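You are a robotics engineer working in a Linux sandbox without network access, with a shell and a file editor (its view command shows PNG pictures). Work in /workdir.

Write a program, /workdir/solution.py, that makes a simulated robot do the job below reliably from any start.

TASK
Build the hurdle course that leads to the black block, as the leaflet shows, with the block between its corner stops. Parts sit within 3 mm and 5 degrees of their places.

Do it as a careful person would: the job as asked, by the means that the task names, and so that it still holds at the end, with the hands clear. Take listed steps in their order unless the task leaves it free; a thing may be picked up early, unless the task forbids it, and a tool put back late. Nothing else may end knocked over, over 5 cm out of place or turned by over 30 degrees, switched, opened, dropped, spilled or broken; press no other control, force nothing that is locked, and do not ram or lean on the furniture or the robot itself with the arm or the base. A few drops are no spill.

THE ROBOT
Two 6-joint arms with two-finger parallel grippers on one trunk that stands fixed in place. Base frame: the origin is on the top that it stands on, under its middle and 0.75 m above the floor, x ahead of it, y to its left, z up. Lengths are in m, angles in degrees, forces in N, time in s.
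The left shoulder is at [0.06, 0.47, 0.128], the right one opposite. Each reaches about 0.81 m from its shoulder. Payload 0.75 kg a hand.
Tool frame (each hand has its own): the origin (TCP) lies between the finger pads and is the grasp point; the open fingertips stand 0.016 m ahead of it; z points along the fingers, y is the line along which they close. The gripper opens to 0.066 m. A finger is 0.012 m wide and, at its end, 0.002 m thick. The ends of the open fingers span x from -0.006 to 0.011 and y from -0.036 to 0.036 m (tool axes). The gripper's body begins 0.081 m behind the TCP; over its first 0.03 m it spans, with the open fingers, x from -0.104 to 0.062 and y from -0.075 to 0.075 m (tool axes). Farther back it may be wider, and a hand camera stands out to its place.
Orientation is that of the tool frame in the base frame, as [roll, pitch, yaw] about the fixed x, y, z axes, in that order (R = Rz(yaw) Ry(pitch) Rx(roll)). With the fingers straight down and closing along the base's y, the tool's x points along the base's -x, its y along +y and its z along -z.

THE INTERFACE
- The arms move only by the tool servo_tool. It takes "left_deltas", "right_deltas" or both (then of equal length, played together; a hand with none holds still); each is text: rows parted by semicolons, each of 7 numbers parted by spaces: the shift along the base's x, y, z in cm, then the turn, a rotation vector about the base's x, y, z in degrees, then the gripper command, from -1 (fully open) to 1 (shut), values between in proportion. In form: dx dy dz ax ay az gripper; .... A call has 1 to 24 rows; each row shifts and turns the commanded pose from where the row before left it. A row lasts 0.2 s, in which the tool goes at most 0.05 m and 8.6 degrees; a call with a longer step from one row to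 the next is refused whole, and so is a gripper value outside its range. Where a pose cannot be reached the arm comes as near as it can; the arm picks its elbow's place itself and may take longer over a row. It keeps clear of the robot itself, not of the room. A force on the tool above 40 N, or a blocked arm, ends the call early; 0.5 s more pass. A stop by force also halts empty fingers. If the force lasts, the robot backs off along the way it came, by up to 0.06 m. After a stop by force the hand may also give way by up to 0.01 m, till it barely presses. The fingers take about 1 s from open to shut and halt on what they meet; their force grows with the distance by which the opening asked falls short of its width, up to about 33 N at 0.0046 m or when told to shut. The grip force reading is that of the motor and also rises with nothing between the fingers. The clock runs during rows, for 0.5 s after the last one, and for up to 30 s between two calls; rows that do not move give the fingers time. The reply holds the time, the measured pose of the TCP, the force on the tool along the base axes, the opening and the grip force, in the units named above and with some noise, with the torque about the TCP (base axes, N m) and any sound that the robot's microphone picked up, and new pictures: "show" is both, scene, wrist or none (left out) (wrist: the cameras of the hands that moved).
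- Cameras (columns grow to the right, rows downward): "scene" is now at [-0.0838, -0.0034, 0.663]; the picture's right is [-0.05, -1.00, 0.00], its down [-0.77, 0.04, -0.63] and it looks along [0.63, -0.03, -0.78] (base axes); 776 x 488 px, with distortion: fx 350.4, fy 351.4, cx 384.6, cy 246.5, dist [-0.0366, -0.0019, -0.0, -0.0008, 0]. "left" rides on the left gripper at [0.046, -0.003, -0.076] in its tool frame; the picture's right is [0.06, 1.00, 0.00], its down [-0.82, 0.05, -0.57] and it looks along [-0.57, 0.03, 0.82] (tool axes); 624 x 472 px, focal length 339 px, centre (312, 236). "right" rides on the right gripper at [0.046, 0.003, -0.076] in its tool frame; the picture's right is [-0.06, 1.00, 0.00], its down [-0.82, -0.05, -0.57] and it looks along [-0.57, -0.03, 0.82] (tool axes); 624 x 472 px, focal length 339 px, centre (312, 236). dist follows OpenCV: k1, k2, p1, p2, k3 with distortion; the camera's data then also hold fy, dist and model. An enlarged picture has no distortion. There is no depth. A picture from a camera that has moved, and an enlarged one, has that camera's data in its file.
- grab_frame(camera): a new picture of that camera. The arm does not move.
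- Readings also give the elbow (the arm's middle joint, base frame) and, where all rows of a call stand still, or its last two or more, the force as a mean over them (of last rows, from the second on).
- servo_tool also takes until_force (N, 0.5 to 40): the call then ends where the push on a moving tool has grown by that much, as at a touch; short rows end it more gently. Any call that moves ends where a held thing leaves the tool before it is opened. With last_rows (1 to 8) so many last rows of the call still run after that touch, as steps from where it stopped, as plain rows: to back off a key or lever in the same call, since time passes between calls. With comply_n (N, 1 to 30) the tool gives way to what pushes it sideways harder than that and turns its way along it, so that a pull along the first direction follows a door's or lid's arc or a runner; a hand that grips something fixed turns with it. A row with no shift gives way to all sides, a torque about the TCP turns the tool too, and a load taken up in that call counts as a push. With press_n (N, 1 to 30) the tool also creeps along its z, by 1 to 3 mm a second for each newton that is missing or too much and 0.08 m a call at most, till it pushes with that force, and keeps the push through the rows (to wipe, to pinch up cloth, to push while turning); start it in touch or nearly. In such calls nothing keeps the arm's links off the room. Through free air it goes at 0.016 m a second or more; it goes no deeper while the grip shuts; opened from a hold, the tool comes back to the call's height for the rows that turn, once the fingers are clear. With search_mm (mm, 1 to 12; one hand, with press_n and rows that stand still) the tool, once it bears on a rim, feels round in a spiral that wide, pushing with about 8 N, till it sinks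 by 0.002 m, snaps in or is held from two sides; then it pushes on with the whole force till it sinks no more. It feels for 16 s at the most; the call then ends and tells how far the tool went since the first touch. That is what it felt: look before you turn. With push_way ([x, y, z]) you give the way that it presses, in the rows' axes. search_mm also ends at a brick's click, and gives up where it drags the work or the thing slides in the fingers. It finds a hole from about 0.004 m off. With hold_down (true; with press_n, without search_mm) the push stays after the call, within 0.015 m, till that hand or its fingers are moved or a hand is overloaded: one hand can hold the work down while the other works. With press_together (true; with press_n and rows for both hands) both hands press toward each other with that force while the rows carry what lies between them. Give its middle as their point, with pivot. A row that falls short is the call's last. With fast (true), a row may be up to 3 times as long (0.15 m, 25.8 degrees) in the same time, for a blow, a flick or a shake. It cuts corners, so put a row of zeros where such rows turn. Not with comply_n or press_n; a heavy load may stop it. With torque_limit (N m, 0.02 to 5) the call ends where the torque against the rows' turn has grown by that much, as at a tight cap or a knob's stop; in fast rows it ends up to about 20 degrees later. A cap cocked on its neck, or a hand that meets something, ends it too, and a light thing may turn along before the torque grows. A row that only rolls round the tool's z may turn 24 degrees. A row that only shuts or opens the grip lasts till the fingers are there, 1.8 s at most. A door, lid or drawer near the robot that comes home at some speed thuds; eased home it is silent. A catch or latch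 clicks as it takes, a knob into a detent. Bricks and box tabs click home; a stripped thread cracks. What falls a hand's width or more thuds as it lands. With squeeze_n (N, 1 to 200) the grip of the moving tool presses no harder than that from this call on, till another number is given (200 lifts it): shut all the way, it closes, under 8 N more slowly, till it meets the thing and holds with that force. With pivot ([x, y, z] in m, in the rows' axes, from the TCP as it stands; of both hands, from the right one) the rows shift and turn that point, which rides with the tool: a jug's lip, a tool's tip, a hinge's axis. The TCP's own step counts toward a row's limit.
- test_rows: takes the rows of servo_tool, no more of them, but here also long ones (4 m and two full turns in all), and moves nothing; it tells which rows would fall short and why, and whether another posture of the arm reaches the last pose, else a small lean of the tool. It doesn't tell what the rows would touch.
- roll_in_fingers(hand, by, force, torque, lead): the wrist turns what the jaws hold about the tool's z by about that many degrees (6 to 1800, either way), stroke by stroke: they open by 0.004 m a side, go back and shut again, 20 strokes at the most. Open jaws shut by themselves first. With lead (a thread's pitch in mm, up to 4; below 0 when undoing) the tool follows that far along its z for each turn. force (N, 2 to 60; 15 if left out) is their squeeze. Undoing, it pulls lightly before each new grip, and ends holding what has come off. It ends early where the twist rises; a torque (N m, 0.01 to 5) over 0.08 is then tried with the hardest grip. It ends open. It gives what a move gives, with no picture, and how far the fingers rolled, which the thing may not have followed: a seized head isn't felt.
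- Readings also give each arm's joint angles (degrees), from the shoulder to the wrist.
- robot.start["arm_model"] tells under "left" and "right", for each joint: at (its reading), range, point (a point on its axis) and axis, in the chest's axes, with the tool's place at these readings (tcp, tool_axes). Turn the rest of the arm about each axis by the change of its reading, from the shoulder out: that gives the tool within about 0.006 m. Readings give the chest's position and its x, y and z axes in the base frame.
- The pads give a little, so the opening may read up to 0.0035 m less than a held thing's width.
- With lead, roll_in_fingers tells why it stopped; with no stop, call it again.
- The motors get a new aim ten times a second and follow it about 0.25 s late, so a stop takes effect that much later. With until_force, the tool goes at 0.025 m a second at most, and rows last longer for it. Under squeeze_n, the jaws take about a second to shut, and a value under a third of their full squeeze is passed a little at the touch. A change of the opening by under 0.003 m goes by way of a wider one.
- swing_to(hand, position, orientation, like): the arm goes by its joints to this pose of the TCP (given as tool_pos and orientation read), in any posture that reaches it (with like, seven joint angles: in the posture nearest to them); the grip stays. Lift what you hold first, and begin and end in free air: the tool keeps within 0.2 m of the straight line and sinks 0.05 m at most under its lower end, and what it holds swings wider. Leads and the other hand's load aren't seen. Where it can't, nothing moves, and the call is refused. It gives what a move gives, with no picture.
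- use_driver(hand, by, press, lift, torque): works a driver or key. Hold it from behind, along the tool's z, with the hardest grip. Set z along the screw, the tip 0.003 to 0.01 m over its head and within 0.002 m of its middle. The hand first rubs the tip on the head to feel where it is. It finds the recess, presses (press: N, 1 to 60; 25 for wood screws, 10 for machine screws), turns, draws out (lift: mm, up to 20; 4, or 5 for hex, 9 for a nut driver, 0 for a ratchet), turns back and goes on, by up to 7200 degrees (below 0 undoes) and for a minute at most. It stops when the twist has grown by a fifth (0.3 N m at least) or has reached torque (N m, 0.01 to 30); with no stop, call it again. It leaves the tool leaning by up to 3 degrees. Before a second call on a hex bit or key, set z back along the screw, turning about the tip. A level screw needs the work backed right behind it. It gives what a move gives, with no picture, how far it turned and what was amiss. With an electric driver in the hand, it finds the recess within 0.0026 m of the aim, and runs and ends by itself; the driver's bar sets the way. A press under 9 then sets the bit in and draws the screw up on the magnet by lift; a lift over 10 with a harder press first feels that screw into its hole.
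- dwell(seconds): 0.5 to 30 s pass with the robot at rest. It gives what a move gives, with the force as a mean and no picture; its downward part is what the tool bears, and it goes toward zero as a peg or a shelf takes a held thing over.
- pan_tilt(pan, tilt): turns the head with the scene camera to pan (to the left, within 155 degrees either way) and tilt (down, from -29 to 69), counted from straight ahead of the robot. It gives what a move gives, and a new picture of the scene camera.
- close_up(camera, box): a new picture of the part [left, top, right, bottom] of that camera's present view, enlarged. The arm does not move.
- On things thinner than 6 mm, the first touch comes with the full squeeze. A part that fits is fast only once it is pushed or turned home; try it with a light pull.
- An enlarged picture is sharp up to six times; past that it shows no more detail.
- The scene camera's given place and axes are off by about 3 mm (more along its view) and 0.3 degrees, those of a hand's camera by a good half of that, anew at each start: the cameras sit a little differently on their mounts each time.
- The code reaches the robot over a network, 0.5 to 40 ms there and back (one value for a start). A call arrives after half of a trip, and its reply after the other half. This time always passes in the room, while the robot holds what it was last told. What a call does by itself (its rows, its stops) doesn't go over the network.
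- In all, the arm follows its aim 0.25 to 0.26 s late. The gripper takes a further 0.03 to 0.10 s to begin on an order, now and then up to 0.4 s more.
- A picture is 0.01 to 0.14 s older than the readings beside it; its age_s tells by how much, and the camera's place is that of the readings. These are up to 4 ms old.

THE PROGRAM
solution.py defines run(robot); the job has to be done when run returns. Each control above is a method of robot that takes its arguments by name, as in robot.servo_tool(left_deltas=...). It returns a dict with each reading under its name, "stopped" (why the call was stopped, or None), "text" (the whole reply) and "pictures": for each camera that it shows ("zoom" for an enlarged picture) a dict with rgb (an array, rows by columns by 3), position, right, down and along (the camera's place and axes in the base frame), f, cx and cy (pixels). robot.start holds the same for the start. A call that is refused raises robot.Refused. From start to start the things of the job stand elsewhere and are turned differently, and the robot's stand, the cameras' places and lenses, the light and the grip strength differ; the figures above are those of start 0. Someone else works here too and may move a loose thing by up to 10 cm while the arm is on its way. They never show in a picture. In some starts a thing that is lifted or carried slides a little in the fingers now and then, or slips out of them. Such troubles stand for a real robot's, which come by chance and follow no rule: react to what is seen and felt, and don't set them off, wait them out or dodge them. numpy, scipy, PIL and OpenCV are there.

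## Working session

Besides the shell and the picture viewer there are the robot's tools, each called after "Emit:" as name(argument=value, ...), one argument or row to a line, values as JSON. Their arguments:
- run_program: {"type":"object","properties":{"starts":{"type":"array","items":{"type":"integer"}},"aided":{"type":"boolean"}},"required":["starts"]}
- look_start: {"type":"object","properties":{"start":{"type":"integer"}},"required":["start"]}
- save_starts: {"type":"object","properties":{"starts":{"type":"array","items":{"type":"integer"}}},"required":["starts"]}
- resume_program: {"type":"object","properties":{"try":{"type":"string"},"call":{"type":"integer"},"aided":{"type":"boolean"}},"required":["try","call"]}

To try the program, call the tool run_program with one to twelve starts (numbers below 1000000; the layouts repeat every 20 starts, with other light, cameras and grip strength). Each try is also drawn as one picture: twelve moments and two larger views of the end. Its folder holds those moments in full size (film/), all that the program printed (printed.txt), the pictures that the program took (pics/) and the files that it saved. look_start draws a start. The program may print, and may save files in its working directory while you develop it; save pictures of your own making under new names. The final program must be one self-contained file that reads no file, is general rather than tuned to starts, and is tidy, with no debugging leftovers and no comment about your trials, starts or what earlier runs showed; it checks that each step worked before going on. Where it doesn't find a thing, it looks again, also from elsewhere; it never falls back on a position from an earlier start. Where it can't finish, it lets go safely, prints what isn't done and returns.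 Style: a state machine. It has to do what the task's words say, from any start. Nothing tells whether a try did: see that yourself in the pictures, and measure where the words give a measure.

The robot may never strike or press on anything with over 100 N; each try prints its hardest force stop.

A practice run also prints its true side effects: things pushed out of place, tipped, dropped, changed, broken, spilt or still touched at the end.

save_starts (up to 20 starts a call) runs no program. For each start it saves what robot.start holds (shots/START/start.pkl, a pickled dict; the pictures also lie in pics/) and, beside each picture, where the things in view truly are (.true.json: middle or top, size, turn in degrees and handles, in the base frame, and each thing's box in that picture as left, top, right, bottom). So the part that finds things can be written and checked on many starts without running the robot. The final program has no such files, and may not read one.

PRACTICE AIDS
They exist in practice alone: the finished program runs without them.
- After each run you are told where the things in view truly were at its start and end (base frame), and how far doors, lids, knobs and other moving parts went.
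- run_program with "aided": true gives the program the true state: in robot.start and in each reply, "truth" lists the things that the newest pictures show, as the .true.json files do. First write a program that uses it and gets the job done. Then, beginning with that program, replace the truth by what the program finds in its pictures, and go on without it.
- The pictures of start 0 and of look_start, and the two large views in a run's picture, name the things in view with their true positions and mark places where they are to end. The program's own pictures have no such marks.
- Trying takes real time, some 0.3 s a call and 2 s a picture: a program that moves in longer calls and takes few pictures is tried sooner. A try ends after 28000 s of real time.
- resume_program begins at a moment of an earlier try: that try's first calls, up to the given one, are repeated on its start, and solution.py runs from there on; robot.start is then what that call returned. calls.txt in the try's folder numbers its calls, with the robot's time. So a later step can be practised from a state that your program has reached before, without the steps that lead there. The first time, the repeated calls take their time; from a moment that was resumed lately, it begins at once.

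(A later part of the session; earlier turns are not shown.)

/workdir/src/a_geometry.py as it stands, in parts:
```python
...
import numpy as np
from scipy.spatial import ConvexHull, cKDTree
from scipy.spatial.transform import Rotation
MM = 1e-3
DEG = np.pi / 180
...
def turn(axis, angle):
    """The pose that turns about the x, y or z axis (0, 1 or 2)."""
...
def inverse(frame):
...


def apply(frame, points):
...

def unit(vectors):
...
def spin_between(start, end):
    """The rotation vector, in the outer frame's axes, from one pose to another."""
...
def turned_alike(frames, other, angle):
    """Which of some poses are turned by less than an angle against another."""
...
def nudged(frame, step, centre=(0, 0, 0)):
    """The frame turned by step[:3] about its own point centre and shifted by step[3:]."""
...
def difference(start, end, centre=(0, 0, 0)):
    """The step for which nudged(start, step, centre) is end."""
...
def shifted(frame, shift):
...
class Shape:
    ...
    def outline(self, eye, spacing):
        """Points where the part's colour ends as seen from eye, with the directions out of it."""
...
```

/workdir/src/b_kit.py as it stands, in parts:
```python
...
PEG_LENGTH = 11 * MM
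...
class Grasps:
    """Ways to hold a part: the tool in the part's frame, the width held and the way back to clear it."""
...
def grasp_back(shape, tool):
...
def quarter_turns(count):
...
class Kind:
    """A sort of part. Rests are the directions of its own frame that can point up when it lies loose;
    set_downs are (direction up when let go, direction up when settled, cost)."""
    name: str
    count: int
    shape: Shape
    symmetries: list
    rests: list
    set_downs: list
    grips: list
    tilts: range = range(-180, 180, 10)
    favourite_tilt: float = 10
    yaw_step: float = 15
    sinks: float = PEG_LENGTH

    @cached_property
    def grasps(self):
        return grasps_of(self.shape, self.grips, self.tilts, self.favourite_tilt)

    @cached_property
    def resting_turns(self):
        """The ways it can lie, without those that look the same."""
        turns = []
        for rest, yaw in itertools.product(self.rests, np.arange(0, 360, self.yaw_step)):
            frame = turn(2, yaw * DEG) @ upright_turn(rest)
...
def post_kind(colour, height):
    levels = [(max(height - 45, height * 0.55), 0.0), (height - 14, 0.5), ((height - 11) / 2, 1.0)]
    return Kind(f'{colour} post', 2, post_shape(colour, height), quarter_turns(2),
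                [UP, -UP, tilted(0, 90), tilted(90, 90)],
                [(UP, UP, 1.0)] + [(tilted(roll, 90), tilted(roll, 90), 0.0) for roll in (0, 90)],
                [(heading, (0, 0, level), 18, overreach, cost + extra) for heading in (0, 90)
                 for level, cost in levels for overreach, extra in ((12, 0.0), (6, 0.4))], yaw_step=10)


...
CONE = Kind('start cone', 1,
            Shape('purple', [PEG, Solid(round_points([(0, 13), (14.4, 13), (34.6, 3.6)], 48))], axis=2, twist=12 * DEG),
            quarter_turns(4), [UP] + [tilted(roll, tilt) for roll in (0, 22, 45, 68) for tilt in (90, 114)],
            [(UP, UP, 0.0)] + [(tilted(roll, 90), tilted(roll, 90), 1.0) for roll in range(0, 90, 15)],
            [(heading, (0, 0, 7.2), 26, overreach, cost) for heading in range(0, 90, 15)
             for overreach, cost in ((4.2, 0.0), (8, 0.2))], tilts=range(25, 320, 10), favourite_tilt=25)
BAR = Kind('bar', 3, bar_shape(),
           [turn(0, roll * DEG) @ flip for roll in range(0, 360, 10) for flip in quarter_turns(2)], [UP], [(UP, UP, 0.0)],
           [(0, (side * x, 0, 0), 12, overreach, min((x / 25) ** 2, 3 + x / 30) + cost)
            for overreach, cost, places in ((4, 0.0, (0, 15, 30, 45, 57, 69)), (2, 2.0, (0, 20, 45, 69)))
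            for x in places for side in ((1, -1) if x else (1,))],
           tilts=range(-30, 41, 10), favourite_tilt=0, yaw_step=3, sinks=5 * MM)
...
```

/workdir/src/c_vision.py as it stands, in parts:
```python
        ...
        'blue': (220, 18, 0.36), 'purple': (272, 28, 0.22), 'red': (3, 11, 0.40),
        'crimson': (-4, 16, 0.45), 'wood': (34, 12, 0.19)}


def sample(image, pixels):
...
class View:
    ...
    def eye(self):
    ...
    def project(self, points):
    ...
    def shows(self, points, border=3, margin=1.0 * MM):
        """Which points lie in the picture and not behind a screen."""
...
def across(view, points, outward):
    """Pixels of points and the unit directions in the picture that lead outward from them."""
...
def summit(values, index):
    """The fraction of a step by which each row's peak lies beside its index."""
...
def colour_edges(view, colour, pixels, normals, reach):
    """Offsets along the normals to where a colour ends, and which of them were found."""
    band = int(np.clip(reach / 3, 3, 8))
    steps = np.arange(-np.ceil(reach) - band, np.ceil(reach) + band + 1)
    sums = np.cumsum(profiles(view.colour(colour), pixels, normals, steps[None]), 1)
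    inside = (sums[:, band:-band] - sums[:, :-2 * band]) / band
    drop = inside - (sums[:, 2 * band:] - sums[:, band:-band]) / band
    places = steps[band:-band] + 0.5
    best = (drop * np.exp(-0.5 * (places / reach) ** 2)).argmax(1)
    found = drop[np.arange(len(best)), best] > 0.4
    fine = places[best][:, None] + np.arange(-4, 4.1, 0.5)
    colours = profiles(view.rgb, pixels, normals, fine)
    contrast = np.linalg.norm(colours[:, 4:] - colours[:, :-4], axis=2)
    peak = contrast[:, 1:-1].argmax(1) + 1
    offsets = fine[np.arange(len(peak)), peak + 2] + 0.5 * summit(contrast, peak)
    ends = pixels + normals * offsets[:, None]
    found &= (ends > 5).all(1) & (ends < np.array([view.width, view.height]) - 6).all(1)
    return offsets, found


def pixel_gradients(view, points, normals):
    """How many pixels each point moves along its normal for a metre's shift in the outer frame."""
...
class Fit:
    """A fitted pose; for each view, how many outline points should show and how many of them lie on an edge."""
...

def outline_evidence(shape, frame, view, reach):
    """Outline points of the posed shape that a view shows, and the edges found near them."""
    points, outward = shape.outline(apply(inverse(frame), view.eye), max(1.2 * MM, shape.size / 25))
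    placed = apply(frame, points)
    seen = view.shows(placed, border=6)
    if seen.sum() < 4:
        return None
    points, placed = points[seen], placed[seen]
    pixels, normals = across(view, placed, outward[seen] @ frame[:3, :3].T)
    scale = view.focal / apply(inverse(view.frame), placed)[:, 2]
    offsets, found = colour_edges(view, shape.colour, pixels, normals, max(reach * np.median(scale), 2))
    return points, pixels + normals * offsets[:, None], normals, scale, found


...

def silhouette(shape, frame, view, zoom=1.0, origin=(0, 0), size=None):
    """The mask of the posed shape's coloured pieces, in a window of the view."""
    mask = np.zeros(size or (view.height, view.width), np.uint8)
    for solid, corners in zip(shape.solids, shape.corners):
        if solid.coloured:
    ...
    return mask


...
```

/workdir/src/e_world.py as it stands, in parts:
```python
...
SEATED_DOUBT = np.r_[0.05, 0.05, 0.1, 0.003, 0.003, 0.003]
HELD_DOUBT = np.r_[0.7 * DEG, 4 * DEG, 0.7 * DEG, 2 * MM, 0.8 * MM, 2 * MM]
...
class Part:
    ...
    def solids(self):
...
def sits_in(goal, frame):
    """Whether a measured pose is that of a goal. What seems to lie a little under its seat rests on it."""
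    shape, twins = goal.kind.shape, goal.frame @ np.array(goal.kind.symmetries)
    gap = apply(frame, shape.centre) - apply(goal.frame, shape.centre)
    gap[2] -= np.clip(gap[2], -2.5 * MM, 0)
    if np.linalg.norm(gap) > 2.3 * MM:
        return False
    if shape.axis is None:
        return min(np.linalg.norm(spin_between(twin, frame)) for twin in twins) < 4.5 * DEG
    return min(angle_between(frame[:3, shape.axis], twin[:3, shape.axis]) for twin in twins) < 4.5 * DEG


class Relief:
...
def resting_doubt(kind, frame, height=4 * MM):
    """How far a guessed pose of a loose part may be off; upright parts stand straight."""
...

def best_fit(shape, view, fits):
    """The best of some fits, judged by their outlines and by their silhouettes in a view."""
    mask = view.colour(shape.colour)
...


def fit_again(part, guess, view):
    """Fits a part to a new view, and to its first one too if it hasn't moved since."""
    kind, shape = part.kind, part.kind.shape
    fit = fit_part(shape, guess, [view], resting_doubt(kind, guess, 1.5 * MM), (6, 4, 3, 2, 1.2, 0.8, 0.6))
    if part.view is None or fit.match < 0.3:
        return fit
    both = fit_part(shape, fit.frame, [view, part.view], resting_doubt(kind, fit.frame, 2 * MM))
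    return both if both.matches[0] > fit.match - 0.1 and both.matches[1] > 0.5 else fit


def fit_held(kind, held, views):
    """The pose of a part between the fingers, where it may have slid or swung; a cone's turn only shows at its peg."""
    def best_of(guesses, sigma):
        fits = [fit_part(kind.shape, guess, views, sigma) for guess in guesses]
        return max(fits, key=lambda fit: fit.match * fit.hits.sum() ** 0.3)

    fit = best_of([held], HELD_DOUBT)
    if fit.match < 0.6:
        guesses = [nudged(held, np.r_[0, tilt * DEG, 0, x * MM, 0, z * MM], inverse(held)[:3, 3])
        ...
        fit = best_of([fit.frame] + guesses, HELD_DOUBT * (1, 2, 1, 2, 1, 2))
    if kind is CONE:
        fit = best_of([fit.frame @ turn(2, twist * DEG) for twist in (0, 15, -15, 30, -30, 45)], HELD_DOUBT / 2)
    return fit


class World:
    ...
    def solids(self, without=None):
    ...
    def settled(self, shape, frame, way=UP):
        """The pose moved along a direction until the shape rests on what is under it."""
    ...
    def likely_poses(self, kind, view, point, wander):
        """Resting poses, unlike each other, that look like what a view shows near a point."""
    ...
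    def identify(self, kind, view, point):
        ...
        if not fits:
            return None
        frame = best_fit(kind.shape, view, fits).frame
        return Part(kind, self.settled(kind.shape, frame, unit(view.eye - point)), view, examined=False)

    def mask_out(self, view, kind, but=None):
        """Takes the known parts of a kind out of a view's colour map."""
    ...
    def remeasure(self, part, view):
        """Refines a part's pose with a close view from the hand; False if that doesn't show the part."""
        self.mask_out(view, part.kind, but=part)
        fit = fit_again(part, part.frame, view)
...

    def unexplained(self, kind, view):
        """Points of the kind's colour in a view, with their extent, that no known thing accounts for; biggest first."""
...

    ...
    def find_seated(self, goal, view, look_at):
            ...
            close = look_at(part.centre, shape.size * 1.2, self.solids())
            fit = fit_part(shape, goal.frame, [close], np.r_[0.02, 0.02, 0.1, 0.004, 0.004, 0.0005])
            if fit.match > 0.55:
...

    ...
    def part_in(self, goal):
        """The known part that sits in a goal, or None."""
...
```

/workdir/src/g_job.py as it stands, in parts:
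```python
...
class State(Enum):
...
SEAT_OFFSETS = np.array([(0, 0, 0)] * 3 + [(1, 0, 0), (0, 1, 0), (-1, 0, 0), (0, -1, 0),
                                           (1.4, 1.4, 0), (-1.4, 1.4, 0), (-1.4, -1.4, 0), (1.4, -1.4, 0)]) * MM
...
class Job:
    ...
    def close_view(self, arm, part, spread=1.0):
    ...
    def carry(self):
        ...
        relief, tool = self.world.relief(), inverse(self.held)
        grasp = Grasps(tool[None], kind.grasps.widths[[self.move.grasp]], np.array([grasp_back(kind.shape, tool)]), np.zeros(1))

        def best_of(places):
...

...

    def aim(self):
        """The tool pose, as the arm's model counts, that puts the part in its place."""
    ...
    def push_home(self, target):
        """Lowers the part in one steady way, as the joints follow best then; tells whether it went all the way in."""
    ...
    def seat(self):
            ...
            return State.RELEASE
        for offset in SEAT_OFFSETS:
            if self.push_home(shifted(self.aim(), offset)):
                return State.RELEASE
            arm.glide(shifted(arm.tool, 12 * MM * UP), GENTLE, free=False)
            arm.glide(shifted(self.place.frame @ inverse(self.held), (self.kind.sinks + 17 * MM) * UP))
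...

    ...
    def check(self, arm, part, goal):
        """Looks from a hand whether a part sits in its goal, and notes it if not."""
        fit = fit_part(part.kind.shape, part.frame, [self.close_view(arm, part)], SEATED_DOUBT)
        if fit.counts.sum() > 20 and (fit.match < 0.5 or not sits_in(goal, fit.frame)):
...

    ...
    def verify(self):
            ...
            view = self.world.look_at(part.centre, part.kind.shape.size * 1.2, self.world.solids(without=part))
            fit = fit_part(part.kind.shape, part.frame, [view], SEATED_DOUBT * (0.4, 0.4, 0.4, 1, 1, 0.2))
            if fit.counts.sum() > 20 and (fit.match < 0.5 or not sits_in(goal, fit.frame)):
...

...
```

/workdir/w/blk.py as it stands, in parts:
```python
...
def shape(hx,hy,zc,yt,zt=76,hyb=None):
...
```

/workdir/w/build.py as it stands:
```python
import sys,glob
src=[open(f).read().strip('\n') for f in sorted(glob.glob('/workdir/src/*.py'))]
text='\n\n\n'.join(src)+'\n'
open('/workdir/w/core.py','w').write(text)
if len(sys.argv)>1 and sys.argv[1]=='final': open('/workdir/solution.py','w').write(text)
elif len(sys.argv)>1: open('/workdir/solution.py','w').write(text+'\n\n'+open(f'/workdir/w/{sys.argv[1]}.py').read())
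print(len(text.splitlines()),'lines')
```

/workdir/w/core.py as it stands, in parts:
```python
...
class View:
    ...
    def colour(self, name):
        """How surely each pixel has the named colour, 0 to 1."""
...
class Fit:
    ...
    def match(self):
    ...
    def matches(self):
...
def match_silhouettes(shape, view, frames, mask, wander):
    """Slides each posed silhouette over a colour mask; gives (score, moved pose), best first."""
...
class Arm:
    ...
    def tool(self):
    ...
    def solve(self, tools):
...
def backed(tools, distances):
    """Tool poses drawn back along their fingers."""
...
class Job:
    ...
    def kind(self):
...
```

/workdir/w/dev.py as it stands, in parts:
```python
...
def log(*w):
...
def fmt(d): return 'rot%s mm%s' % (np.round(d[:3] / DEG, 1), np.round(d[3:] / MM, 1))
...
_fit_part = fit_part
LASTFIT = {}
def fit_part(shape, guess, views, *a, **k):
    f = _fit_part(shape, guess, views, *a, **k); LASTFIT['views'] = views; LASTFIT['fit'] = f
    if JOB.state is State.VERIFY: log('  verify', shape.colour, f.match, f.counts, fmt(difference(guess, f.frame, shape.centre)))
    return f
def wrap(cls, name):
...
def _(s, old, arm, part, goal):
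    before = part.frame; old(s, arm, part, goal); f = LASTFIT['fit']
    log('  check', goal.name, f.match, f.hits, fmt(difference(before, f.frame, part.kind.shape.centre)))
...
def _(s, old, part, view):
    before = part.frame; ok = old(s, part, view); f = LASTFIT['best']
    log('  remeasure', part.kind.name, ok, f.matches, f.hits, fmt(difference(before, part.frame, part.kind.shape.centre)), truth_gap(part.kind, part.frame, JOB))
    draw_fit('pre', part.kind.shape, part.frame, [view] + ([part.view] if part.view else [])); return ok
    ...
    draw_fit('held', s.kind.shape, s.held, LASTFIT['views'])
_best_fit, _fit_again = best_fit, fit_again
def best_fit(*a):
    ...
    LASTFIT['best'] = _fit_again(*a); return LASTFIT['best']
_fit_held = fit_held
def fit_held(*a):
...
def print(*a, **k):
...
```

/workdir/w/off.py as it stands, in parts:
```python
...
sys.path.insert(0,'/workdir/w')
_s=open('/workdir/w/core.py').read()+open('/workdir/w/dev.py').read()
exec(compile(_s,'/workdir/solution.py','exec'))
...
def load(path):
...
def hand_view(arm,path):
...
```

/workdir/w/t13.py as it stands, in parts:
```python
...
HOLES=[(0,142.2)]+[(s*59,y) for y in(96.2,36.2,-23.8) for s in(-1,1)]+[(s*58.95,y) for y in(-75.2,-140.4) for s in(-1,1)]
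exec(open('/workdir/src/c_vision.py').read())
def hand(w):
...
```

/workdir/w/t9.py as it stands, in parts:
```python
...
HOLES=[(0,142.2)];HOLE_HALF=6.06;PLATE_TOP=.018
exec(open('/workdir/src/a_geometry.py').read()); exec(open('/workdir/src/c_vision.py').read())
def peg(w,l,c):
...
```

```bash
cd /workdir; python - <<'E'
exec(open('/dev/stdin').read()) if 0 else None
open('w/ed.py','w').write('''def edit(p,pairs):
    p='/workdir/'+p; s=open(p).read()
    for a,b in pairs:
        assert s.count(a)>=1,(p,a)
        s=s.replace(a,b)
    open(p,'w').write(s)
def between(p,a,b,new):
    p='/workdir/'+p; s=open(p).read(); i=s.index(a); j=s.index(b,i) if b else len(s)
    open(p,'w').write(s[:i]+new+s[j:])
''')
E
cd w; python - <<'E'
from ed import *
between('src/c_vision.py','def outline_evidence(','def silhouette(','''def outline_evidence(shape, frame, view, shift, reach):
    """Outline points of the posed shape that a view shows, and the edges found near them."""
    points, outward = shape.outline(apply(inverse(frame), view.eye), max(1.2 * MM, shape.size / 25))
    placed = apply(frame, points)
    seen = view.shows(placed, border=6)
    if seen.sum() < 4:
        return None
    points, placed = points[seen], placed[seen]
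    pixels, normals = across(view, placed, outward[seen] @ frame[:3, :3].T)
    scale = view.focal / apply(inverse(view.frame), placed)[:, 2]
    pixels = pixels + shift * scale[:, None]
    offsets, found = colour_edges(view, shape.colour, pixels, normals, max(reach * np.median(scale), 2))
    return points, pixels + normals * offsets[:, None], normals, scale, found


def fit_part(shape, guess, views, sigma, reaches=(4, 3, 2, 1.2, 0.8, 0.6)):
    """Fits a shape's pose to its outline in the views, each of which may be shifted by about its slack;
    sigma is the doubt about the guess."""
    frame, doubt = guess, np.diag(np.square(sigma))
    if shape.axis is not None:
        twist = np.r_[guess[:3, shape.axis], 0, 0, 0]
        twist = np.outer(twist, twist)
        doubt = (np.eye(6) - twist) @ doubt @ (np.eye(6) - twist) + twist * shape.twist ** 2
    stiffness = block_diag(np.linalg.inv(doubt), *(np.eye(2) / view.slack ** 2 for view in views))
    shifts, (hits, counts) = np.zeros((len(views), 2)), np.zeros((2, len(views)), int)
    for reach in np.array(reaches) * MM:
        evidence = [outline_evidence(shape, frame, view, shift, reach) for view, shift in zip(views, shifts)]
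        for _ in range(3):
            normal = stiffness.copy()
            pull = stiffness @ np.r_[difference(frame, guess, shape.centre), -shifts.ravel()]
            for number, (view, seen) in enumerate(zip(views, evidence)):
                if seen is None:
                    hits[number] = counts[number] = 0
                    continue
                points, ends, normals, scale, found = seen
                placed = apply(frame, points)
                gap = ((ends - view.project(placed)) * normals).sum(1) / scale - normals @ shifts[number]
                slope = pixel_gradients(view, placed, normals) / scale[:, None]
                rows = np.c_[np.cross(placed - apply(frame, shape.centre), slope), slope,
                             np.kron(np.eye(len(views))[number], normals)]
                trust = np.where(found, 1 / (1 + (gap / (0.35 * reach)) ** 2), 0)
                trust *= min(1.0, 30 / len(gap)) / (0.15 * MM) ** 2
                normal += rows.T @ (rows * trust[:, None])
                pull += rows.T @ (trust * gap)
                hits[number], counts[number] = (found & (abs(gap) < 0.55 * MM + 1 / scale)).sum(), len(gap)
            step = np.linalg.solve(normal, pull)
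            frame, shifts = nudged(frame, step[:6], shape.centre), shifts + step[6:].reshape(-1, 2)
    return Fit(frame, counts, hits)


''')
edit('src/a_geometry.py',[('from scipy.spatial import Conv','from scipy.linalg import block_diag\nfrom scipy.spatial import Conv')])
E
python build.py; ls ../runs/013_start60/pics | sed -n '60,70p'; cat > t2.py <<'E'
from off import *
import off,re
off.log=lambda *a:None
def zoom_of(d,n):
    f=sorted(glob.glob(f'{d}/pics/*.png')); return f
for d in ('013_start54','013_start60'):
    d='/workdir/runs/'+d; calls=pickle.load(open(d+'/calls.pkl','rb'))['calls']
    print(open(d+'/calls.txt').read()[:600]); print(len(zoom_of(d,0)), sum(c[1] in('close_up','grab_frame','pan_tilt') for c in calls)); break
E
python t2.py
```

```text
2172 lines
031_zoom.png
032_zoom.json
032_zoom.png
037_left.json
037_left.png
040_left.json
040_left.png
044_left.json
044_left.png
046_left.json
046_left.png
1 3.4 s swing_to
2 6.7 s swing_to
3 7.8 s pan_tilt
4 7.9 s grab_frame
5 8.0 s close_up
6 8.0 s close_up
7 8.0 s close_up
8 8.5 s close_up
9 8.6 s close_up
10 8.6 s grab_frame
11 8.6 s close_up
12 8.7 s close_up
13 8.7 s close_up
14 9.1 s close_up
15 9.4 s close_up
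16 10.9 s close_up
17 11.7 s close_up
18 12.3 s close_up
19 13.0 s close_up
20 13.6 s close_up
21 14.3 s close_up
22 14.9 s close_up
23 15.7 s close_up
24 16.3 s close_up
25 16.8 s close_up
26 17.3 s close_up
27 17.8 s close_up
28 18.5 s close_up
29 18.9 s close_up
30 19.4 s close_up
31 25.2 s servo_tool
32 27.7 s servo_tool
33 27.7 
307 304
```

```bash
cd /workdir/w; cat > t2.py <<'E'
from off import *
import off,re
off.log=lambda *a:None
def checks(d):
    d='/workdir/runs/'+d; calls=pickle.load(open(d+'/calls.pkl','rb'))['calls']; sts=sorted(glob.glob(d+'/st/*CHOOSE.pkl'))
    for l in open(d+'/log.txt'):
        m=re.match(r'\[ *(\d+).*\]   check (.*) \d\.\d\d \[',l)
        if m:
            n=int(m[1]); st=[s for s in sts if int(s.split('/')[-1][:4])>n]
            if not st: continue
            J=load(st[0]); g=next(g for g in J.world.goals if g.name==m[2]); arm=next(a for a in J.arms if a.side==calls[n-1][2]['camera']); p=J.world.part_in(g)
            if p is None: continue
            v=hand_view(arm,f'{d}/pics/{n:03d}_zoom.png'); v.screens+=J.world.solids(p); yield J,g,p,v
if __name__=='__main__':
  oe=off.outline_evidence; ims=[]
  for d in ('013_start54','013_start60'):
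    for J,g,p,v in checks(d):
        out=''
        for dl in (0,-.1,-.2):
            def ev(*a):
                r=oe(*a)
                return r and (r[0],r[1]-r[2]*(dl*MM*r[3])[:,None],*r[2:])
            off.outline_evidence=ev
            f=off._fit_part(p.kind.shape,p.frame,[v],SEATED_DOUBT); out+=' | %.2f %s'%(f.match,(difference(p.frame,f.frame,p.kind.shape.centre)[3:]/MM).round(1))
        off.outline_evidence=oe
        if 'post' in g.name: out+=' twin %.2f'%off._fit_part(p.kind.shape,p.frame@turn(2,90*DEG),[v],SEATED_DOUBT).match
        print(g.name.ljust(24),out)
E
python t2.py; cd ../runs/013_start60/dbg; python - <<'E'
import cv2,numpy as np
ims=[cv2.imread(f) for f in ('0102_pre.jpg','0374_pre.jpg','0384_held.jpg','0387_held.jpg')]
w=max(i.shape[1] for i in ims); ims=[np.pad(i,((0,0),(0,w-i.shape[1]),(0,0))) for i in ims]
cv2.imwrite('/workdir/w/a.png',cv2.resize(np.vstack([np.hstack(ims[:2]),np.hstack(ims[2:])]),None,fx=.75,fy=.75,interpolation=cv2.INTER_AREA))
E
```

```text
Traceback (most recent call last):
  File "/workdir/w/t2.py", line 17, in <module>
    for J,g,p,v in checks(d):
                   ~~~~~~^^^
  File "/workdir/w/t2.py", line 13, in checks
    v=hand_view(arm,f'{d}/pics/{n:03d}_zoom.png'); v.screens+=J.world.solids(p); yield J,g,p,v
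  File "/workdir/w/off.py", line 15, in hand_view
    p=pic(path); arm.reading=joints_of(inverse(arm.shoulder)@told_pose(p)@inverse(arm.told_mount))
  File "/workdir/w/off.py", line 13, in pic
    p=json.load(open(path[:-4]+'.json')); p['rgb']=cv2.imread(path)[:,:,::-1].copy(); return p
                ~~~~^^^^^^^^^^^^^^^^^^^
FileNotFoundError: [Errno 2] No such file or directory: '/workdir/runs/013_start54/pics/141_zoom.json'
```

View /workdir/w/a.png

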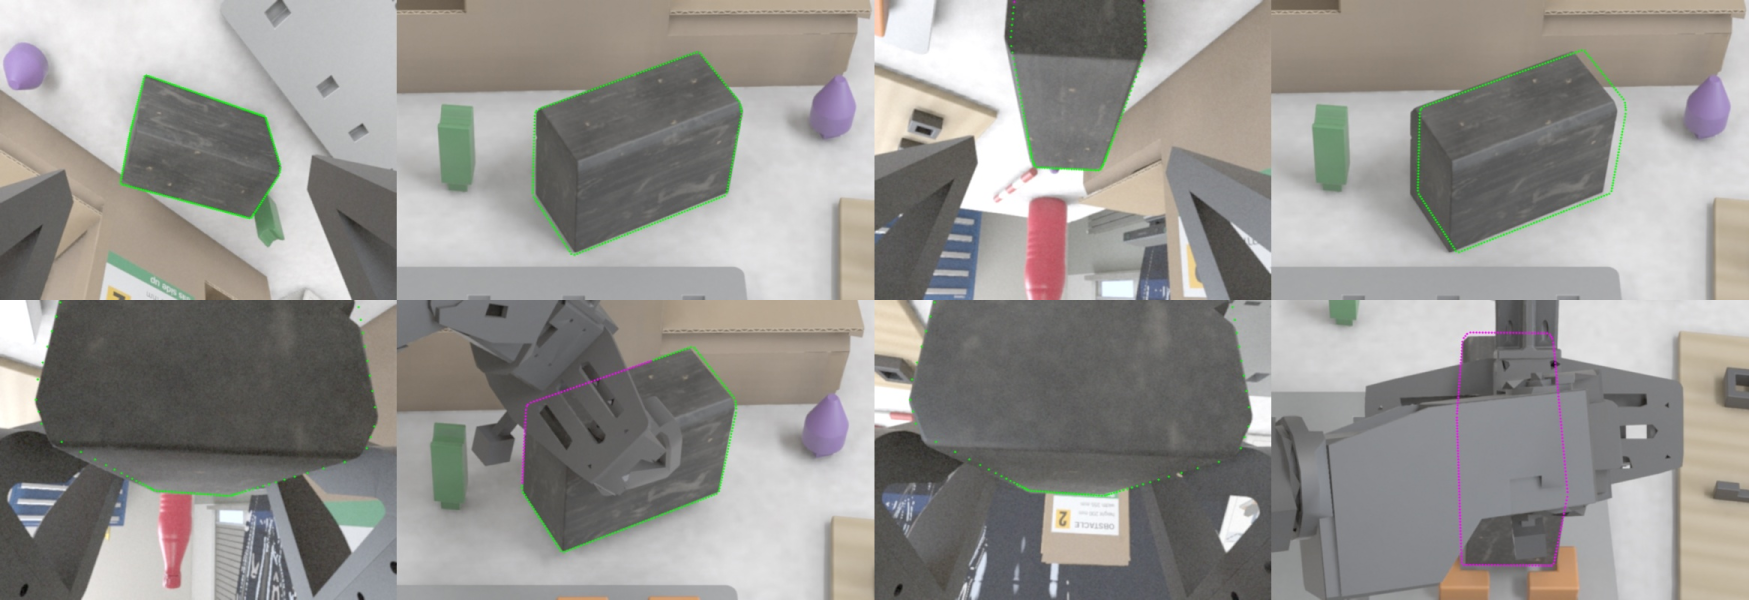

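```bash
cd /workdir/w; python - <<'E'
from ed import *
between('src/e_world.py','def best_fit(','def fit_held(','''def overlap(shape, frame, view):
    """How well the posed shape's silhouette covers its colour in a view, 0 to 1."""
    return match_silhouettes(shape, view, [frame], view.colour(shape.colour), 0)[0][0]


def fit_again(part, guess, view):
    """Fits a part to a new view, and to its first one too if it hasn't moved since; gives the fit's merit with it."""
    shape, sigma, reaches = part.kind.shape, resting_doubt(part.kind, guess, MM), (6, 4, 3, 2, 1.2, 0.8, 0.6)
    alone = both = fit_part(shape, guess, [view], sigma, reaches)
    if part.view is not None and alone.match > 0.3:
        both = fit_part(shape, guess, [view, part.view], sigma, reaches)
    agree = both.matches[0] > alone.match - 0.12 and both.matches[-1] > 0.45
    return alone.match + both.match + overlap(shape, alone.frame, view), both if agree else alone


def fit_alike(kind, guess, views, sigma):
    """The fit from a guess, unless a pose that looks much like it fits clearly better."""
    fits = [fit_part(kind.shape, guess @ like, views, sigma) for like in kind.lookalikes]
    return max(fits, key=lambda fit: fit.match + 0.04 * (fit is fits[0]))


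''')
edit('src/e_world.py',[
('''    if kind is CONE:
        fit = best_of([fit.frame @ turn(2, twist * DEG) for twist in (0, 15, -15, 30, -30, 45)], HELD_DOUBT / 2)
    return fit
''','''    if kind is CONE:
        return best_of([fit.frame @ turn(2, twist * DEG) for twist in (0, 15, -15, 30, -30, 45)], HELD_DOUBT / 2)
    return fit_alike(kind, fit.frame, views, HELD_DOUBT) if len(kind.lookalikes) > 1 else fit
'''),
('''        frame = best_fit(kind.shape, view, fits).frame
''','''        frame = max(fits, key=lambda fit: fit.match + overlap(kind.shape, fit.frame, view)).frame
'''),
("            fit = fit_part(shape, goal.frame, [close], np.r_[0.02,","            fit = fit_alike(goal.kind, goal.frame, [close], np.r_[0.02,"),
('''    """Whether a measured pose is that of a goal. What seems to lie a little under its seat rests on it."""
    shape, twins = goal.kind.shape, goal.frame @ np.array(goal.kind.symmetries)
    gap = apply(frame, shape.centre) - apply(goal.frame, shape.centre)
    gap[2] -= np.clip(gap[2], -2.5 * MM, 0)
    if np.linalg.norm(gap) > 2.3 * MM:
        return False
    if shape.axis is None:
        return min(np.linalg.norm(spin_between(twin, frame)) for twin in twins) < 4.5 * DEG
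''','''    """Whether a measured pose is that of a goal. Sockets, stops and grooves leave no play but upward
    and along a bar, so more error of measurement is allowed in the other directions."""
    shape, twins = goal.kind.shape, goal.frame @ np.array(goal.kind.symmetries)
    x, y, z = (apply(inverse(goal.frame) @ frame, shape.centre) - shape.centre) / MM
    if abs(x) > (2.3 if goal.kind is BAR else 4) or abs(y) > 4 or not -5 < z < 2:
        return False
    if shape.axis is None:
        return turned_alike(twins, frame, 4.5 * DEG).any()
'''),
])
between('src/e_world.py','        self.mask_out(view, part.kind, but=part)','    def unexplained(','''        kind, shape = part.kind, part.kind.shape
        self.mask_out(view, kind, but=part)
        frame = self.settled(shape, part.frame, unit(view.eye - part.centre))
        if abs(frame[2, 3] - part.frame[2, 3]) > 4 * MM:
            frame = part.frame
        found = [fit_again(part, frame @ like, view) for like in kind.lookalikes]
        if found[0][1].matches[0] < 0.8 or not part.examined:
            found += [fit_again(part, guess @ like, view) for like in kind.lookalikes
                      for guess in self.likely_poses(kind, view, part.centre, max(0.02, shape.size / 2))]
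        _, fit = max(found, key=lambda entry: entry[0] + 0.05 * (entry is found[0]))
        if fit.matches[0] < 0.45 or fit.hits[0] < 20:
            return False
        part.frame = fit.frame
        return True

''')
edit('src/e_world.py',[('''            found += [fit_again(part, guess @ like, view) for like in kind.lookalikes
                      for guess in self.likely_poses(kind, view, part.centre, max(0.02, shape.size / 2))]
''','''            guesses = self.likely_poses(kind, view, part.centre, max(0.02, shape.size / 2))
            found += [fit_again(part, guess, view) for guess in guesses]
''')])
edit('src/b_kit.py',[('''    sinks: float = PEG_LENGTH

''','''    sinks: float = PEG_LENGTH
    lookalikes: tuple = (np.eye(4),)

'''),
("for overreach, extra in ((12, 0.0), (6, 0.4))], yaw_step=10)","for overreach, extra in ((12, 0.0), (6, 0.4))],\n                yaw_step=10, lookalikes=tuple(quarter_turns(4)[:2]))"),
('''(direction up when let go, direction up when settled, cost)."""''','''(direction up when let go, direction up when settled, cost); lookalikes are turns
    that change its look but little."""'''),
])
edit('src/g_job.py',[
("        fit = fit_part(part.kind.shape, part.frame, [self.close_view(arm, part)], SEATED_DOUBT)","        fit = fit_alike(part.kind, part.frame, [self.close_view(arm, part)], SEATED_DOUBT)"),
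("            fit = fit_part(part.kind.shape, part.frame, [view], SEATED_DOUBT * ","            fit = fit_alike(part.kind, part.frame, [view], SEATED_DOUBT * "),
('''        grasp = Grasps(tool[None], kind.grasps.widths[[self.move.grasp]], np.array([grasp_back(kind.shape, tool)]), np.zeros(1))
''','''        grasp = Grasps(backed(tool[None], 2 * MM), kind.grasps.widths[[self.move.grasp]],
                       np.array([grasp_back(kind.shape, tool) - 2 * MM]), np.zeros(1))
'''),
('''        for offset in SEAT_OFFSETS:
            if self.push_home(shifted(self.aim(), offset)):
                return State.RELEASE
''','''        planned = self.held
        for offset in SEAT_OFFSETS:
            target = self.aim()
            slid = difference(planned, self.held, self.kind.shape.centre)
            if np.linalg.norm(slid[:3]) > 12 * DEG or np.linalg.norm(slid[3:]) > 6 * MM:
                return State.CARRY
            if self.push_home(shifted(target, offset)):
                return State.RELEASE
'''),
])
between('w/dev.py',"_best_fit, _fit_again","_fit_held = fit_held","""_fit_again, _fit_alike = fit_again, fit_alike
def fit_again(*a):
    r = _fit_again(*a); LASTFIT.setdefault('again', []).append(r); return r
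def fit_alike(kind, guess, views, sigma):
    f = LASTFIT['alike'] = _fit_alike(kind, guess, views, sigma)
    if JOB.state is State.VERIFY: log('  verify', kind.shape.colour, f.match, f.counts, fmt(difference(guess, f.frame, kind.shape.centre)))
    return f
""")
edit('w/dev.py',[("    if JOB.state is State.VERIFY: log('  verify', shape.colour, f.match, f.counts, fmt(difference(guess, f.frame, shape.centre)))\n",""),
("    before = part.frame; ok = old(s, part, view); f = LASTFIT['best']\n    log('  remeasure', part.kind.name, ok, f.matches, f.hits,","    before = part.frame; LASTFIT['again'] = A = []; ok = old(s, part, view); f = next((x[1] for x in A if x[1].frame is part.frame), A[0][1])\n    log('  remeasure', part.kind.name, ok, f.matches, f.hits, 'merits', np.sort([x[0] for x in A])[::-1][:3],"),
("old(s, arm, part, goal); f = LASTFIT['fit']","old(s, arm, part, goal); f = LASTFIT['alike']")])
E
python build.py; ls ../runs/013_start54/pics | sed -n '215,235p' | tr '\n' ' '; grep -n -e ' check' ../runs/013_start54/log.txt | head -3; sed -n 136,143p ../runs/013_start54/calls.txt
```

```text
2191 lines
235_zoom.json 235_zoom.png 238_scene.json 238_scene.png 239_zoom.json 239_zoom.png 240_zoom.json 240_zoom.png 241_zoom.json 241_zoom.png 243_zoom.json 243_zoom.png 247_zoom.json 247_zoom.png 253_zoom.json 253_zoom.png 254_zoom.json 254_zoom.png 259_zoom.json 259_zoom.png 260_zoom.json 61:[ 141  203]   check corner stop 1 0.98 [89] rot[ 0.4 -0.1  0.2] mm[-0.3  1.1 -1. ]
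78:[ 173  240]   check corner stop 4 0.98 [100] rot[ 0.3 -0.6 -0. ] mm[ 0.6  0.8 -0.9]
95:[ 203  277]   check corner stop 2 0.97 [89] rot[-0.   0.2  0.3] mm[-0.4  0.6 -0.3]
136 229.9 s servo_tool
137 231.8 s servo_tool
138 233.6 s servo_tool
139 235.3 s servo_tool
140 235.3 s grab_frame
141 235.4 s close_up
142 240.8 s servo_tool
143 242.7 s servo_tool
```

```bash
cd /workdir/w; cat >> off.py <<'E'
def pic_files(d):
    calls=pickle.load(open(d+'/calls.pkl','rb'))['calls']; F=sorted(glob.glob(d+'/pics/*.png'),key=lambda f:int(f.split('/')[-1].split('_')[0]))[3:]
    return dict(zip([c[0] for c in calls if c[1] in('close_up','grab_frame','pan_tilt')],F))
E
sed -i "s#hand_view(arm,f'{d}/pics/{n:03d}_zoom.png')#hand_view(arm,PF[n])#; s#sts=sorted(glob.glob(d+'/st/\*CHOOSE.pkl'))#sts=sorted(glob.glob(d+'/st/*CHOOSE.pkl')); PF=pic_files(d)#" t2.py; python t2.py
```

```text
corner stop 1             | 0.98 [-0.3  1.1 -1. ] | 0.97 [-0.2  0.8 -0.2] | 0.98 [-0.2  0.4  0.7]
corner stop 4             | 0.98 [ 0.6  0.8 -0.9] | 1.00 [0.2 0.6 0.1] | 0.99 [0.3 0.3 0.8]
corner stop 2             | 0.97 [-0.4  0.6 -0.3] | 0.96 [-0.   0.7  0.4] | 0.98 [0.3 0.7 1.2]
corner stop 3             | 0.96 [ 0.   0.  -0.2] | 0.95 [-0.   0.5  0.5] | 0.95 [0.  1.  1.3]
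block                     | 0.99 [ 0.6 -0.2 -1.2] | 0.99 [ 0.4 -0.2 -0.6] | 0.99 [ 0.2 -0.1 -0.1]
far blue post             | 1.00 [ 0.4  0.1 -1.6] | 1.00 [-0.   0.  -0.3] | 1.00 [-0.4  0.   0.9] twin 0.92
near blue post            | 1.00 [-0.1  0.1 -1.1] | 1.00 [-0.5  0.1  0.2] | 1.00 [-0.9  0.1  1.4] twin 0.92
near yellow post          | 1.00 [ 0.5 -0.3 -1. ] | 1.00 [0.4 0.  0.2] | 1.00 [0.4 0.4 1.4] twin 0.87
far yellow post           | 1.00 [ 0.3 -0.4 -1.7] | 1.00 [ 0.3 -0.1 -0.4] | 1.00 [0.2 0.2 0.7] twin 0.90
near green post           | 0.98 [-0.1  0.3 -0.6] | 0.97 [-0.1  0.8  0.5] | 0.97 [-0.1  1.4  1.7] twin 0.88
far green post            | 1.00 [-0.1  0.5 -1.5] | 1.00 [-0.1  0.3 -0.2] | 1.00 [-0.  0.  1.] twin 0.93
start cone                | 1.00 [ 0.4  0.8 -0.6] | 1.00 [-0.1  0.6  0.1] | 1.00 [-0.7  0.4  0.9]
bar on the green posts    | 0.97 [-0.2  1.5 -2.2] | 0.97 [-0.7  0.8 -1. ] | 0.97 [-0.9  0.5 -0.6] twin 0.00
bar on the yellow posts   | 0.90 [-0.7  0.2 -1.4] | 0.90 [-1.  -0.1 -0.4] | 0.91 [-1.2 -0.3  0.1] twin 0.00
bar on the blue posts     | 0.97 [-0.5  0.4 -1.3] | 0.97 [-0.9  0.3 -0.4] | 0.97 [-1.3  0.2  0.4] twin 0.00
block                     | 0.93 [ 0.4 -0.2 -0.3] | 0.85 [ 0.6 -0.4  0.1] | 0.83 [ 0.7 -0.5  0.5]
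corner stop 1             | 0.98 [-0.8  0.6 -0.9] | 0.98 [-0.9  0.3 -0.4] | 0.97 [-0.9  0.   0.2]
corner stop 4             | 0.98 [ 0.5  0.7 -0.6] | 0.99 [0.2 0.4 0.3] | 0.98 [0.2 0.2 1. ]
corner stop 3             | 1.00 [ 0.5 -0.3 -0.5] | 0.99 [ 0.2 -0.4  0.2] | 1.00 [-0.1 -0.4  0.9]
corner stop 2             | 1.00 [-0.2  0.6 -0.4] | 1.00 [0.4 0.  0.1] | 1.00 [ 1.  -0.6  0.5]
block                     | 0.97 [ 0.2 -1.4 -1.3] | 0.95 [-0.3 -1.4 -0.9] | 0.95 [-0.7 -1.3 -0.6]
near blue post            | 0.87 [-0.4 -0.4 -0.8] | 0.87 [-0.4  0.   0.8] | 0.87 [-0.4  0.3  1.9] twin 0.98
far blue post             | 1.00 [ 1.1 -0.4 -1.7] | 1.00 [ 0.5 -0.4 -0.4] | 1.00 [-0.2 -0.4  0.8] twin 0.93
near yellow post          | 1.00 [ 0.2  0.2 -1.2] | 1.00 [0.2 0.5 0.1] | 0.99 [0.1 0.9 1.3] twin 0.87
far yellow post           | 1.00 [-0.3  0.1 -1.5] | 1.00 [-0.4  0.4 -0.2] | 1.00 [-0.4  0.8  1.1] twin 0.91
near green post           | 0.96 [ 0.1 -0.5 -0.9] | 0.97 [0.1 0.1 0.3] | 0.95 [0.1 0.7 1.5] twin 0.86
far green post            | 1.00 [ 0.9 -0.1 -0.9] | 1.00 [ 0.  -0.1 -0.1] | 1.00 [-0.9 -0.1  0.8] twin 0.89
start cone                | 1.00 [-0.2 -0.2 -0.2] | 1.00 [-0.2  0.1  0. ] | 1.00 [-0.2  0.7  0.8]
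bar on the green posts    | 0.97 [-0.4  0.4 -0.8] | 0.97 [-0.8 -0.2 -0. ] | 0.97 [-1.1 -0.7  0.5] twin 0.00
bar on the yellow posts   | 0.93 [-0.8  0.3 -1.2] | 0.92 [-0.5  0.  -0.5] | 0.91 [-0.3 -0.2  0.1] twin 0.00
bar on the blue posts     | 0.99 [0.6 0.9 1.6] | 1.00 [0.6 0.8 2. ] | 1.00 [0.7 0.7 2.6] twin 0.16
```

```bash
cd /workdir/w; python - <<'E'
from ed import *
edit('src/c_vision.py',[("    offsets = fine[np.arange(len(peak)), peak + 2] + 0.5 * summit(contrast, peak)\n","    offsets = fine[np.arange(len(peak)), peak + 2] + 0.5 * summit(contrast, peak) + GLARE\n"),
("        'crimson': (-4, 16, 0.45), 'wood': (34, 12, 0.19)}\n","        'crimson': (-4, 16, 0.45), 'wood': (34, 12, 0.19)}\nGLARE = 0.4  # pixels by which a light background eats into a part's edge\n")])
E
python build.py dev; rm -rf ../runs/005_* ../runs/009_*; for d in ../runs/012_*; do rm -rf $d/pics $d/film; done
```

```text
2192 lines
```

Emit:
run_program(
  starts=[66,69,70,78],
  aided=true,
)

```text
start 66: the program ran to its end; ended at 1112 s after 766 calls; force stops 0; side effects: none; picture: runs/014_start66/film.png
truly, at the start (base frame, m): corner stop middle [0.418, -0.293, 0.023], turned -90.0 degrees; corner stop middle [0.418, -0.356, 0.023], turned -90.0 degrees; corner stop middle [0.42, -0.504, 0.018], turned -15.0 degrees; corner stop middle [0.494, -0.598, 0.007], turned 78.0 degrees; block middle [0.436, -0.123, 0.038], turned -163.0 degrees; hurdle post middle [0.411, 0.365, 0.067], turned -94.0 degrees; hurdle post middle [0.341, 0.37, 0.067], turned -94.0 degrees; striped bar middle [0.285, -0.285, 0.02], turned -90.0 degrees; hurdle post middle [0.404, 0.28, 0.053], turned -94.0 degrees; hurdle post middle [0.335, 0.285, 0.053], turned -94.0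 degrees; striped bar middle [0.263, -0.446, 0.014], turned 93.0 degrees; hurdle post middle [0.333, 0.327, 0.038], turned -132.0 degrees; hurdle post middle [0.443, 0.19, 0.038], turned 24.0 degrees; striped bar middle [0.285, -0.395, 0.02], turned -90.0 degrees; start cone middle [0.342, -0.57, 0.023], turned 100.0 degrees; course plate middle [0.28, -0.05, 0.009], turned -90.0 degrees
truly, at the end (base frame, m): corner stop middle [0.229, -0.133, 0.021], turned -90.0 degrees; corner stop middle [0.229, -0.183, 0.021], turned 0.0 degrees; corner stop middle [0.331, -0.183, 0.021], turned 89.0 degrees; corner stop middle [0.331, -0.133, 0.021], turned -180.0 degrees; block middle [0.281, -0.157, 0.056], turned 90.0 degrees; hurdle post middle [0.339, -0.074, 0.065], turned -90.0 degrees; hurdle post middle [0.221, -0.074, 0.065], turned -90.0 degrees; striped bar middle [0.28, -0.074, 0.124], turned -90.0 degrees; hurdle post middle [0.339, -0.014, 0.051], turned -90.0 degrees; hurdle post middle [0.221, -0.014, 0.051], turned -90.0 degrees; striped bar middle [0.281, 0.046, 0.068], turned 90.0 degrees; hurdle post middle [0.339, 0.046, 0.037], turned 90.0 degrees; hurdle post middle [0.221, 0.046, 0.037], turned -90.0 degrees; striped bar middle [0.28, -0.014, 0.096], turned -90.0 degrees; start cone middle [0.28, 0.092, 0.03], turned 180.0 degrees
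truly, parts that move: cardboard flap turns from 0 (shut) to 150 (open) degrees: -0 at the start, -0 to -0 on the way, -0 at the end
Set_up was interrupted: it found no way there; nothing moved
The far blue post does not sit right.

start 69: the program ran to its end; ended at 1258 s after 771 calls; force stops 0; side effects: none; picture: runs/014_start69/film.png
truly, at the start (base frame, m): corner stop middle [0.468, -0.243, 0.023], turned -90.0 degrees; corner stop middle [0.468, -0.306, 0.023], turned -90.0 degrees; corner stop middle [0.456, -0.407, 0.022], turned -165.0 degrees; corner stop middle [0.46, -0.447, 0.018], turned 41.0 degrees; block middle [0.485, 0.04, 0.038], turned 163.0 degrees; hurdle post middle [0.439, 0.446, 0.067], turned -87.0 degrees; hurdle post middle [0.369, 0.443, 0.067], turned -87.0 degrees; striped bar middle [0.414, -0.176, 0.006], turned -80.0 degrees; hurdle post middle [0.443, 0.361, 0.053], turned -87.0 degrees; hurdle post middle [0.373, 0.358, 0.053], turned -87.0 degrees; striped bar middle [0.335, -0.291, 0.02], turned -90.0 degrees; hurdle post middle [0.292, 0.269, 0.038], turned -35.0 degrees; hurdle post middle [0.526, -0.053, 0.03], turned 52.0 degrees; striped bar middle [0.282, -0.385, 0.014], turned -119.0 degrees; start cone middle [0.551, -0.424, 0.013], turned 94.0 degrees; course plate middle [0.33, 0.0, 0.009], turned -90.0 degrees
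truly, at the end (base frame, m): corner stop middle [0.279, -0.132, 0.021], turned 1.0 degrees; corner stop middle [0.381, -0.083, 0.021], turned 180.0 degrees; corner stop middle [0.279, -0.083, 0.021], turned -90.0 degrees; block middle [0.329, -0.107, 0.056], turned 90.0 degrees; hurdle post middle [0.389, -0.024, 0.065], turned -90.0 degrees; hurdle post middle [0.271, -0.024, 0.065], turned -90.0 degrees; striped bar middle [0.331, -0.024, 0.124], turned 90.0 degrees; hurdle post middle [0.389, 0.036, 0.051], turned -90.0 degrees; hurdle post middle [0.271, 0.036, 0.051], turned -90.0 degrees; striped bar middle [0.33, 0.096, 0.068], turned -90.0 degrees; hurdle post middle [0.271, 0.096, 0.037], turned -90.0 degrees; hurdle post middle [0.389, 0.096, 0.037], turned 90.0 degrees; striped bar middle [0.329, 0.036, 0.096], turned 90.0 degrees; start cone middle [0.33, 0.142, 0.03], turned -90.0 degrees
truly, parts that move: cardboard flap turns from 0 (shut) to 150 (open) degrees: -0 at the start, -0 to -0 on the way, -0 at the end
The fingers did not get hold of the bar.

start 70: the program ran to its end; ended at 1008 s after 690 calls; force stops 0; side effects: none; picture: runs/014_start70/film.png
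truly, at the start (base frame, m): corner stop middle [0.41, -0.117, 0.007], turned 85.0 degrees; corner stop middle [0.418, -0.306, 0.023], turned -90.0 degrees; corner stop middle [0.418, -0.37, 0.023], turned -90.0 degrees; corner stop middle [0.376, -0.492, 0.014], turned 101.0 degrees; block middle [0.431, 0.069, 0.038], turned 27.0 degrees; hurdle post middle [0.359, 0.448, 0.067], turned -84.0 degrees; hurdle post middle [0.289, 0.44, 0.067], turned -84.0 degrees; striped bar middle [0.244, -0.197, 0.014], turned 68.0 degrees; hurdle post middle [0.368, 0.363, 0.053], turned -84.0 degrees; hurdle post middle [0.298, 0.356, 0.053], turned -84.0 degrees; striped bar middle [0.285, -0.29, 0.02], turned -90.0 degrees; hurdle post middle [0.46, 0.458, 0.03], turned -9.0 degrees; hurdle post middle [0.239, 0.356, 0.038], turned -22.0 degrees; striped bar middle [0.297, -0.512, 0.006], turned -94.0 degrees; course plate middle [0.28, 0.0, 0.009], turned -90.0 degrees; cardboard obstacle middle [0.569, -0.071, 0.1], turned -89.0 degrees
truly, at the end (base frame, m): corner stop middle [0.331, -0.083, 0.021], turned -179.0 degrees; corner stop middle [0.229, -0.084, 0.021], turned -90.0 degrees; corner stop middle [0.229, -0.133, 0.021], turned 0.0 degrees; corner stop middle [0.331, -0.133, 0.021], turned 90.0 degrees; block middle [0.281, -0.108, 0.056], turned -90.0 degrees; hurdle post middle [0.221, -0.024, 0.065], turned -90.0 degrees; hurdle post middle [0.339, -0.024, 0.065], turned -90.0 degrees; striped bar middle [0.279, -0.024, 0.124], turned 90.0 degrees; hurdle post middle [0.339, 0.036, 0.051], turned -91.0 degrees; hurdle post middle [0.221, 0.036, 0.051], turned -90.0 degrees; striped bar middle [0.28, 0.036, 0.096], turned -90.0 degrees; hurdle post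 middle [0.339, 0.096, 0.037], turned -90.0 degrees; hurdle post middle [0.221, 0.096, 0.037], turned -90.0 degrees; striped bar middle [0.281, 0.096, 0.068], turned -90.0 degrees; start cone middle [0.28, 0.142, 0.03], turned 90.0 degrees
truly, parts that move: cardboard flap turns from 0 (shut) to 150 (open) degrees: -0 at the start, -0 to -0 on the way, -0 at the end

start 78: the program ran to its end; ended at 1124 s after 761 calls; force stops 0; side effects: none; picture: runs/014_start78/film.png
truly, at the start (base frame, m): corner stop middle [0.468, -0.193, 0.023], turned -90.0 degrees; corner stop middle [0.468, -0.256, 0.023], turned -90.0 degrees; corner stop middle [0.468, -0.32, 0.023], turned -90.0 degrees; corner stop middle [0.468, -0.431, 0.008], turned 1.0 degrees; block middle [0.49, 0.014, 0.038], turned -98.0 degrees; hurdle post middle [0.434, 0.479, 0.067], turned -86.0 degrees; hurdle post middle [0.364, 0.474, 0.067], turned -86.0 degrees; striped bar middle [0.521, -0.413, 0.006], turned 2.0 degrees; hurdle post middle [0.44, 0.394, 0.053], turned -86.0 degrees; hurdle post middle [0.37, 0.389, 0.053], turned -86.0 degrees; striped bar middle [0.401, -0.437, 0.012], turned 7.0 degrees; hurdle post middle [0.514, 0.097, 0.03], turned 8.0 degrees; hurdle post middle [0.495, 0.185, 0.03], turned 17.0 degrees; striped bar middle [0.303, -0.437, 0.012], turned -14.0 degrees; start cone middle [0.512, -0.126, 0.013], turned -77.0 degrees; course plate middle [0.33, 0.05, 0.009], turned -90.0 degrees
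truly, at the end (base frame, m): corner stop middle [0.279, -0.033, 0.021], turned -90.0 degrees; corner stop middle [0.381, -0.082, 0.021], turned 91.0 degrees; corner stop middle [0.279, -0.082, 0.021], turned 0.0 degrees; corner stop middle [0.381, -0.033, 0.021], turned -179.0 degrees; block middle [0.331, -0.057, 0.056], turned -90.0 degrees; hurdle post middle [0.271, 0.026, 0.065], turned -90.0 degrees; hurdle post middle [0.389, 0.026, 0.065], turned -89.0 degrees; striped bar middle [0.33, 0.026, 0.124], turned -90.0 degrees; hurdle post middle [0.389, 0.086, 0.051], turned -90.0 degrees; hurdle post middle [0.271, 0.086, 0.051], turned -90.0 degrees; striped bar middle [0.333, 0.086, 0.096], turned 90.0 degrees; hurdle post middle [0.389, 0.146, 0.037], turned -90.0 degrees; hurdle post middle [0.271, 0.146, 0.037], turned -90.0 degrees; striped bar middle [0.331, 0.146, 0.068], turned -90.0 degrees; start cone middle [0.33, 0.192, 0.03], turned -90.0 degrees
truly, parts that move: cardboard flap turns from 0 (shut) to 150 (open) degrees: -0 at the start, -0 to -0 on the way, -0 at the end; right table drawer slides from 0 (shut) to 330 (open) mm: 0 at the start, 0 to 0 on the way, 0 at the end
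```

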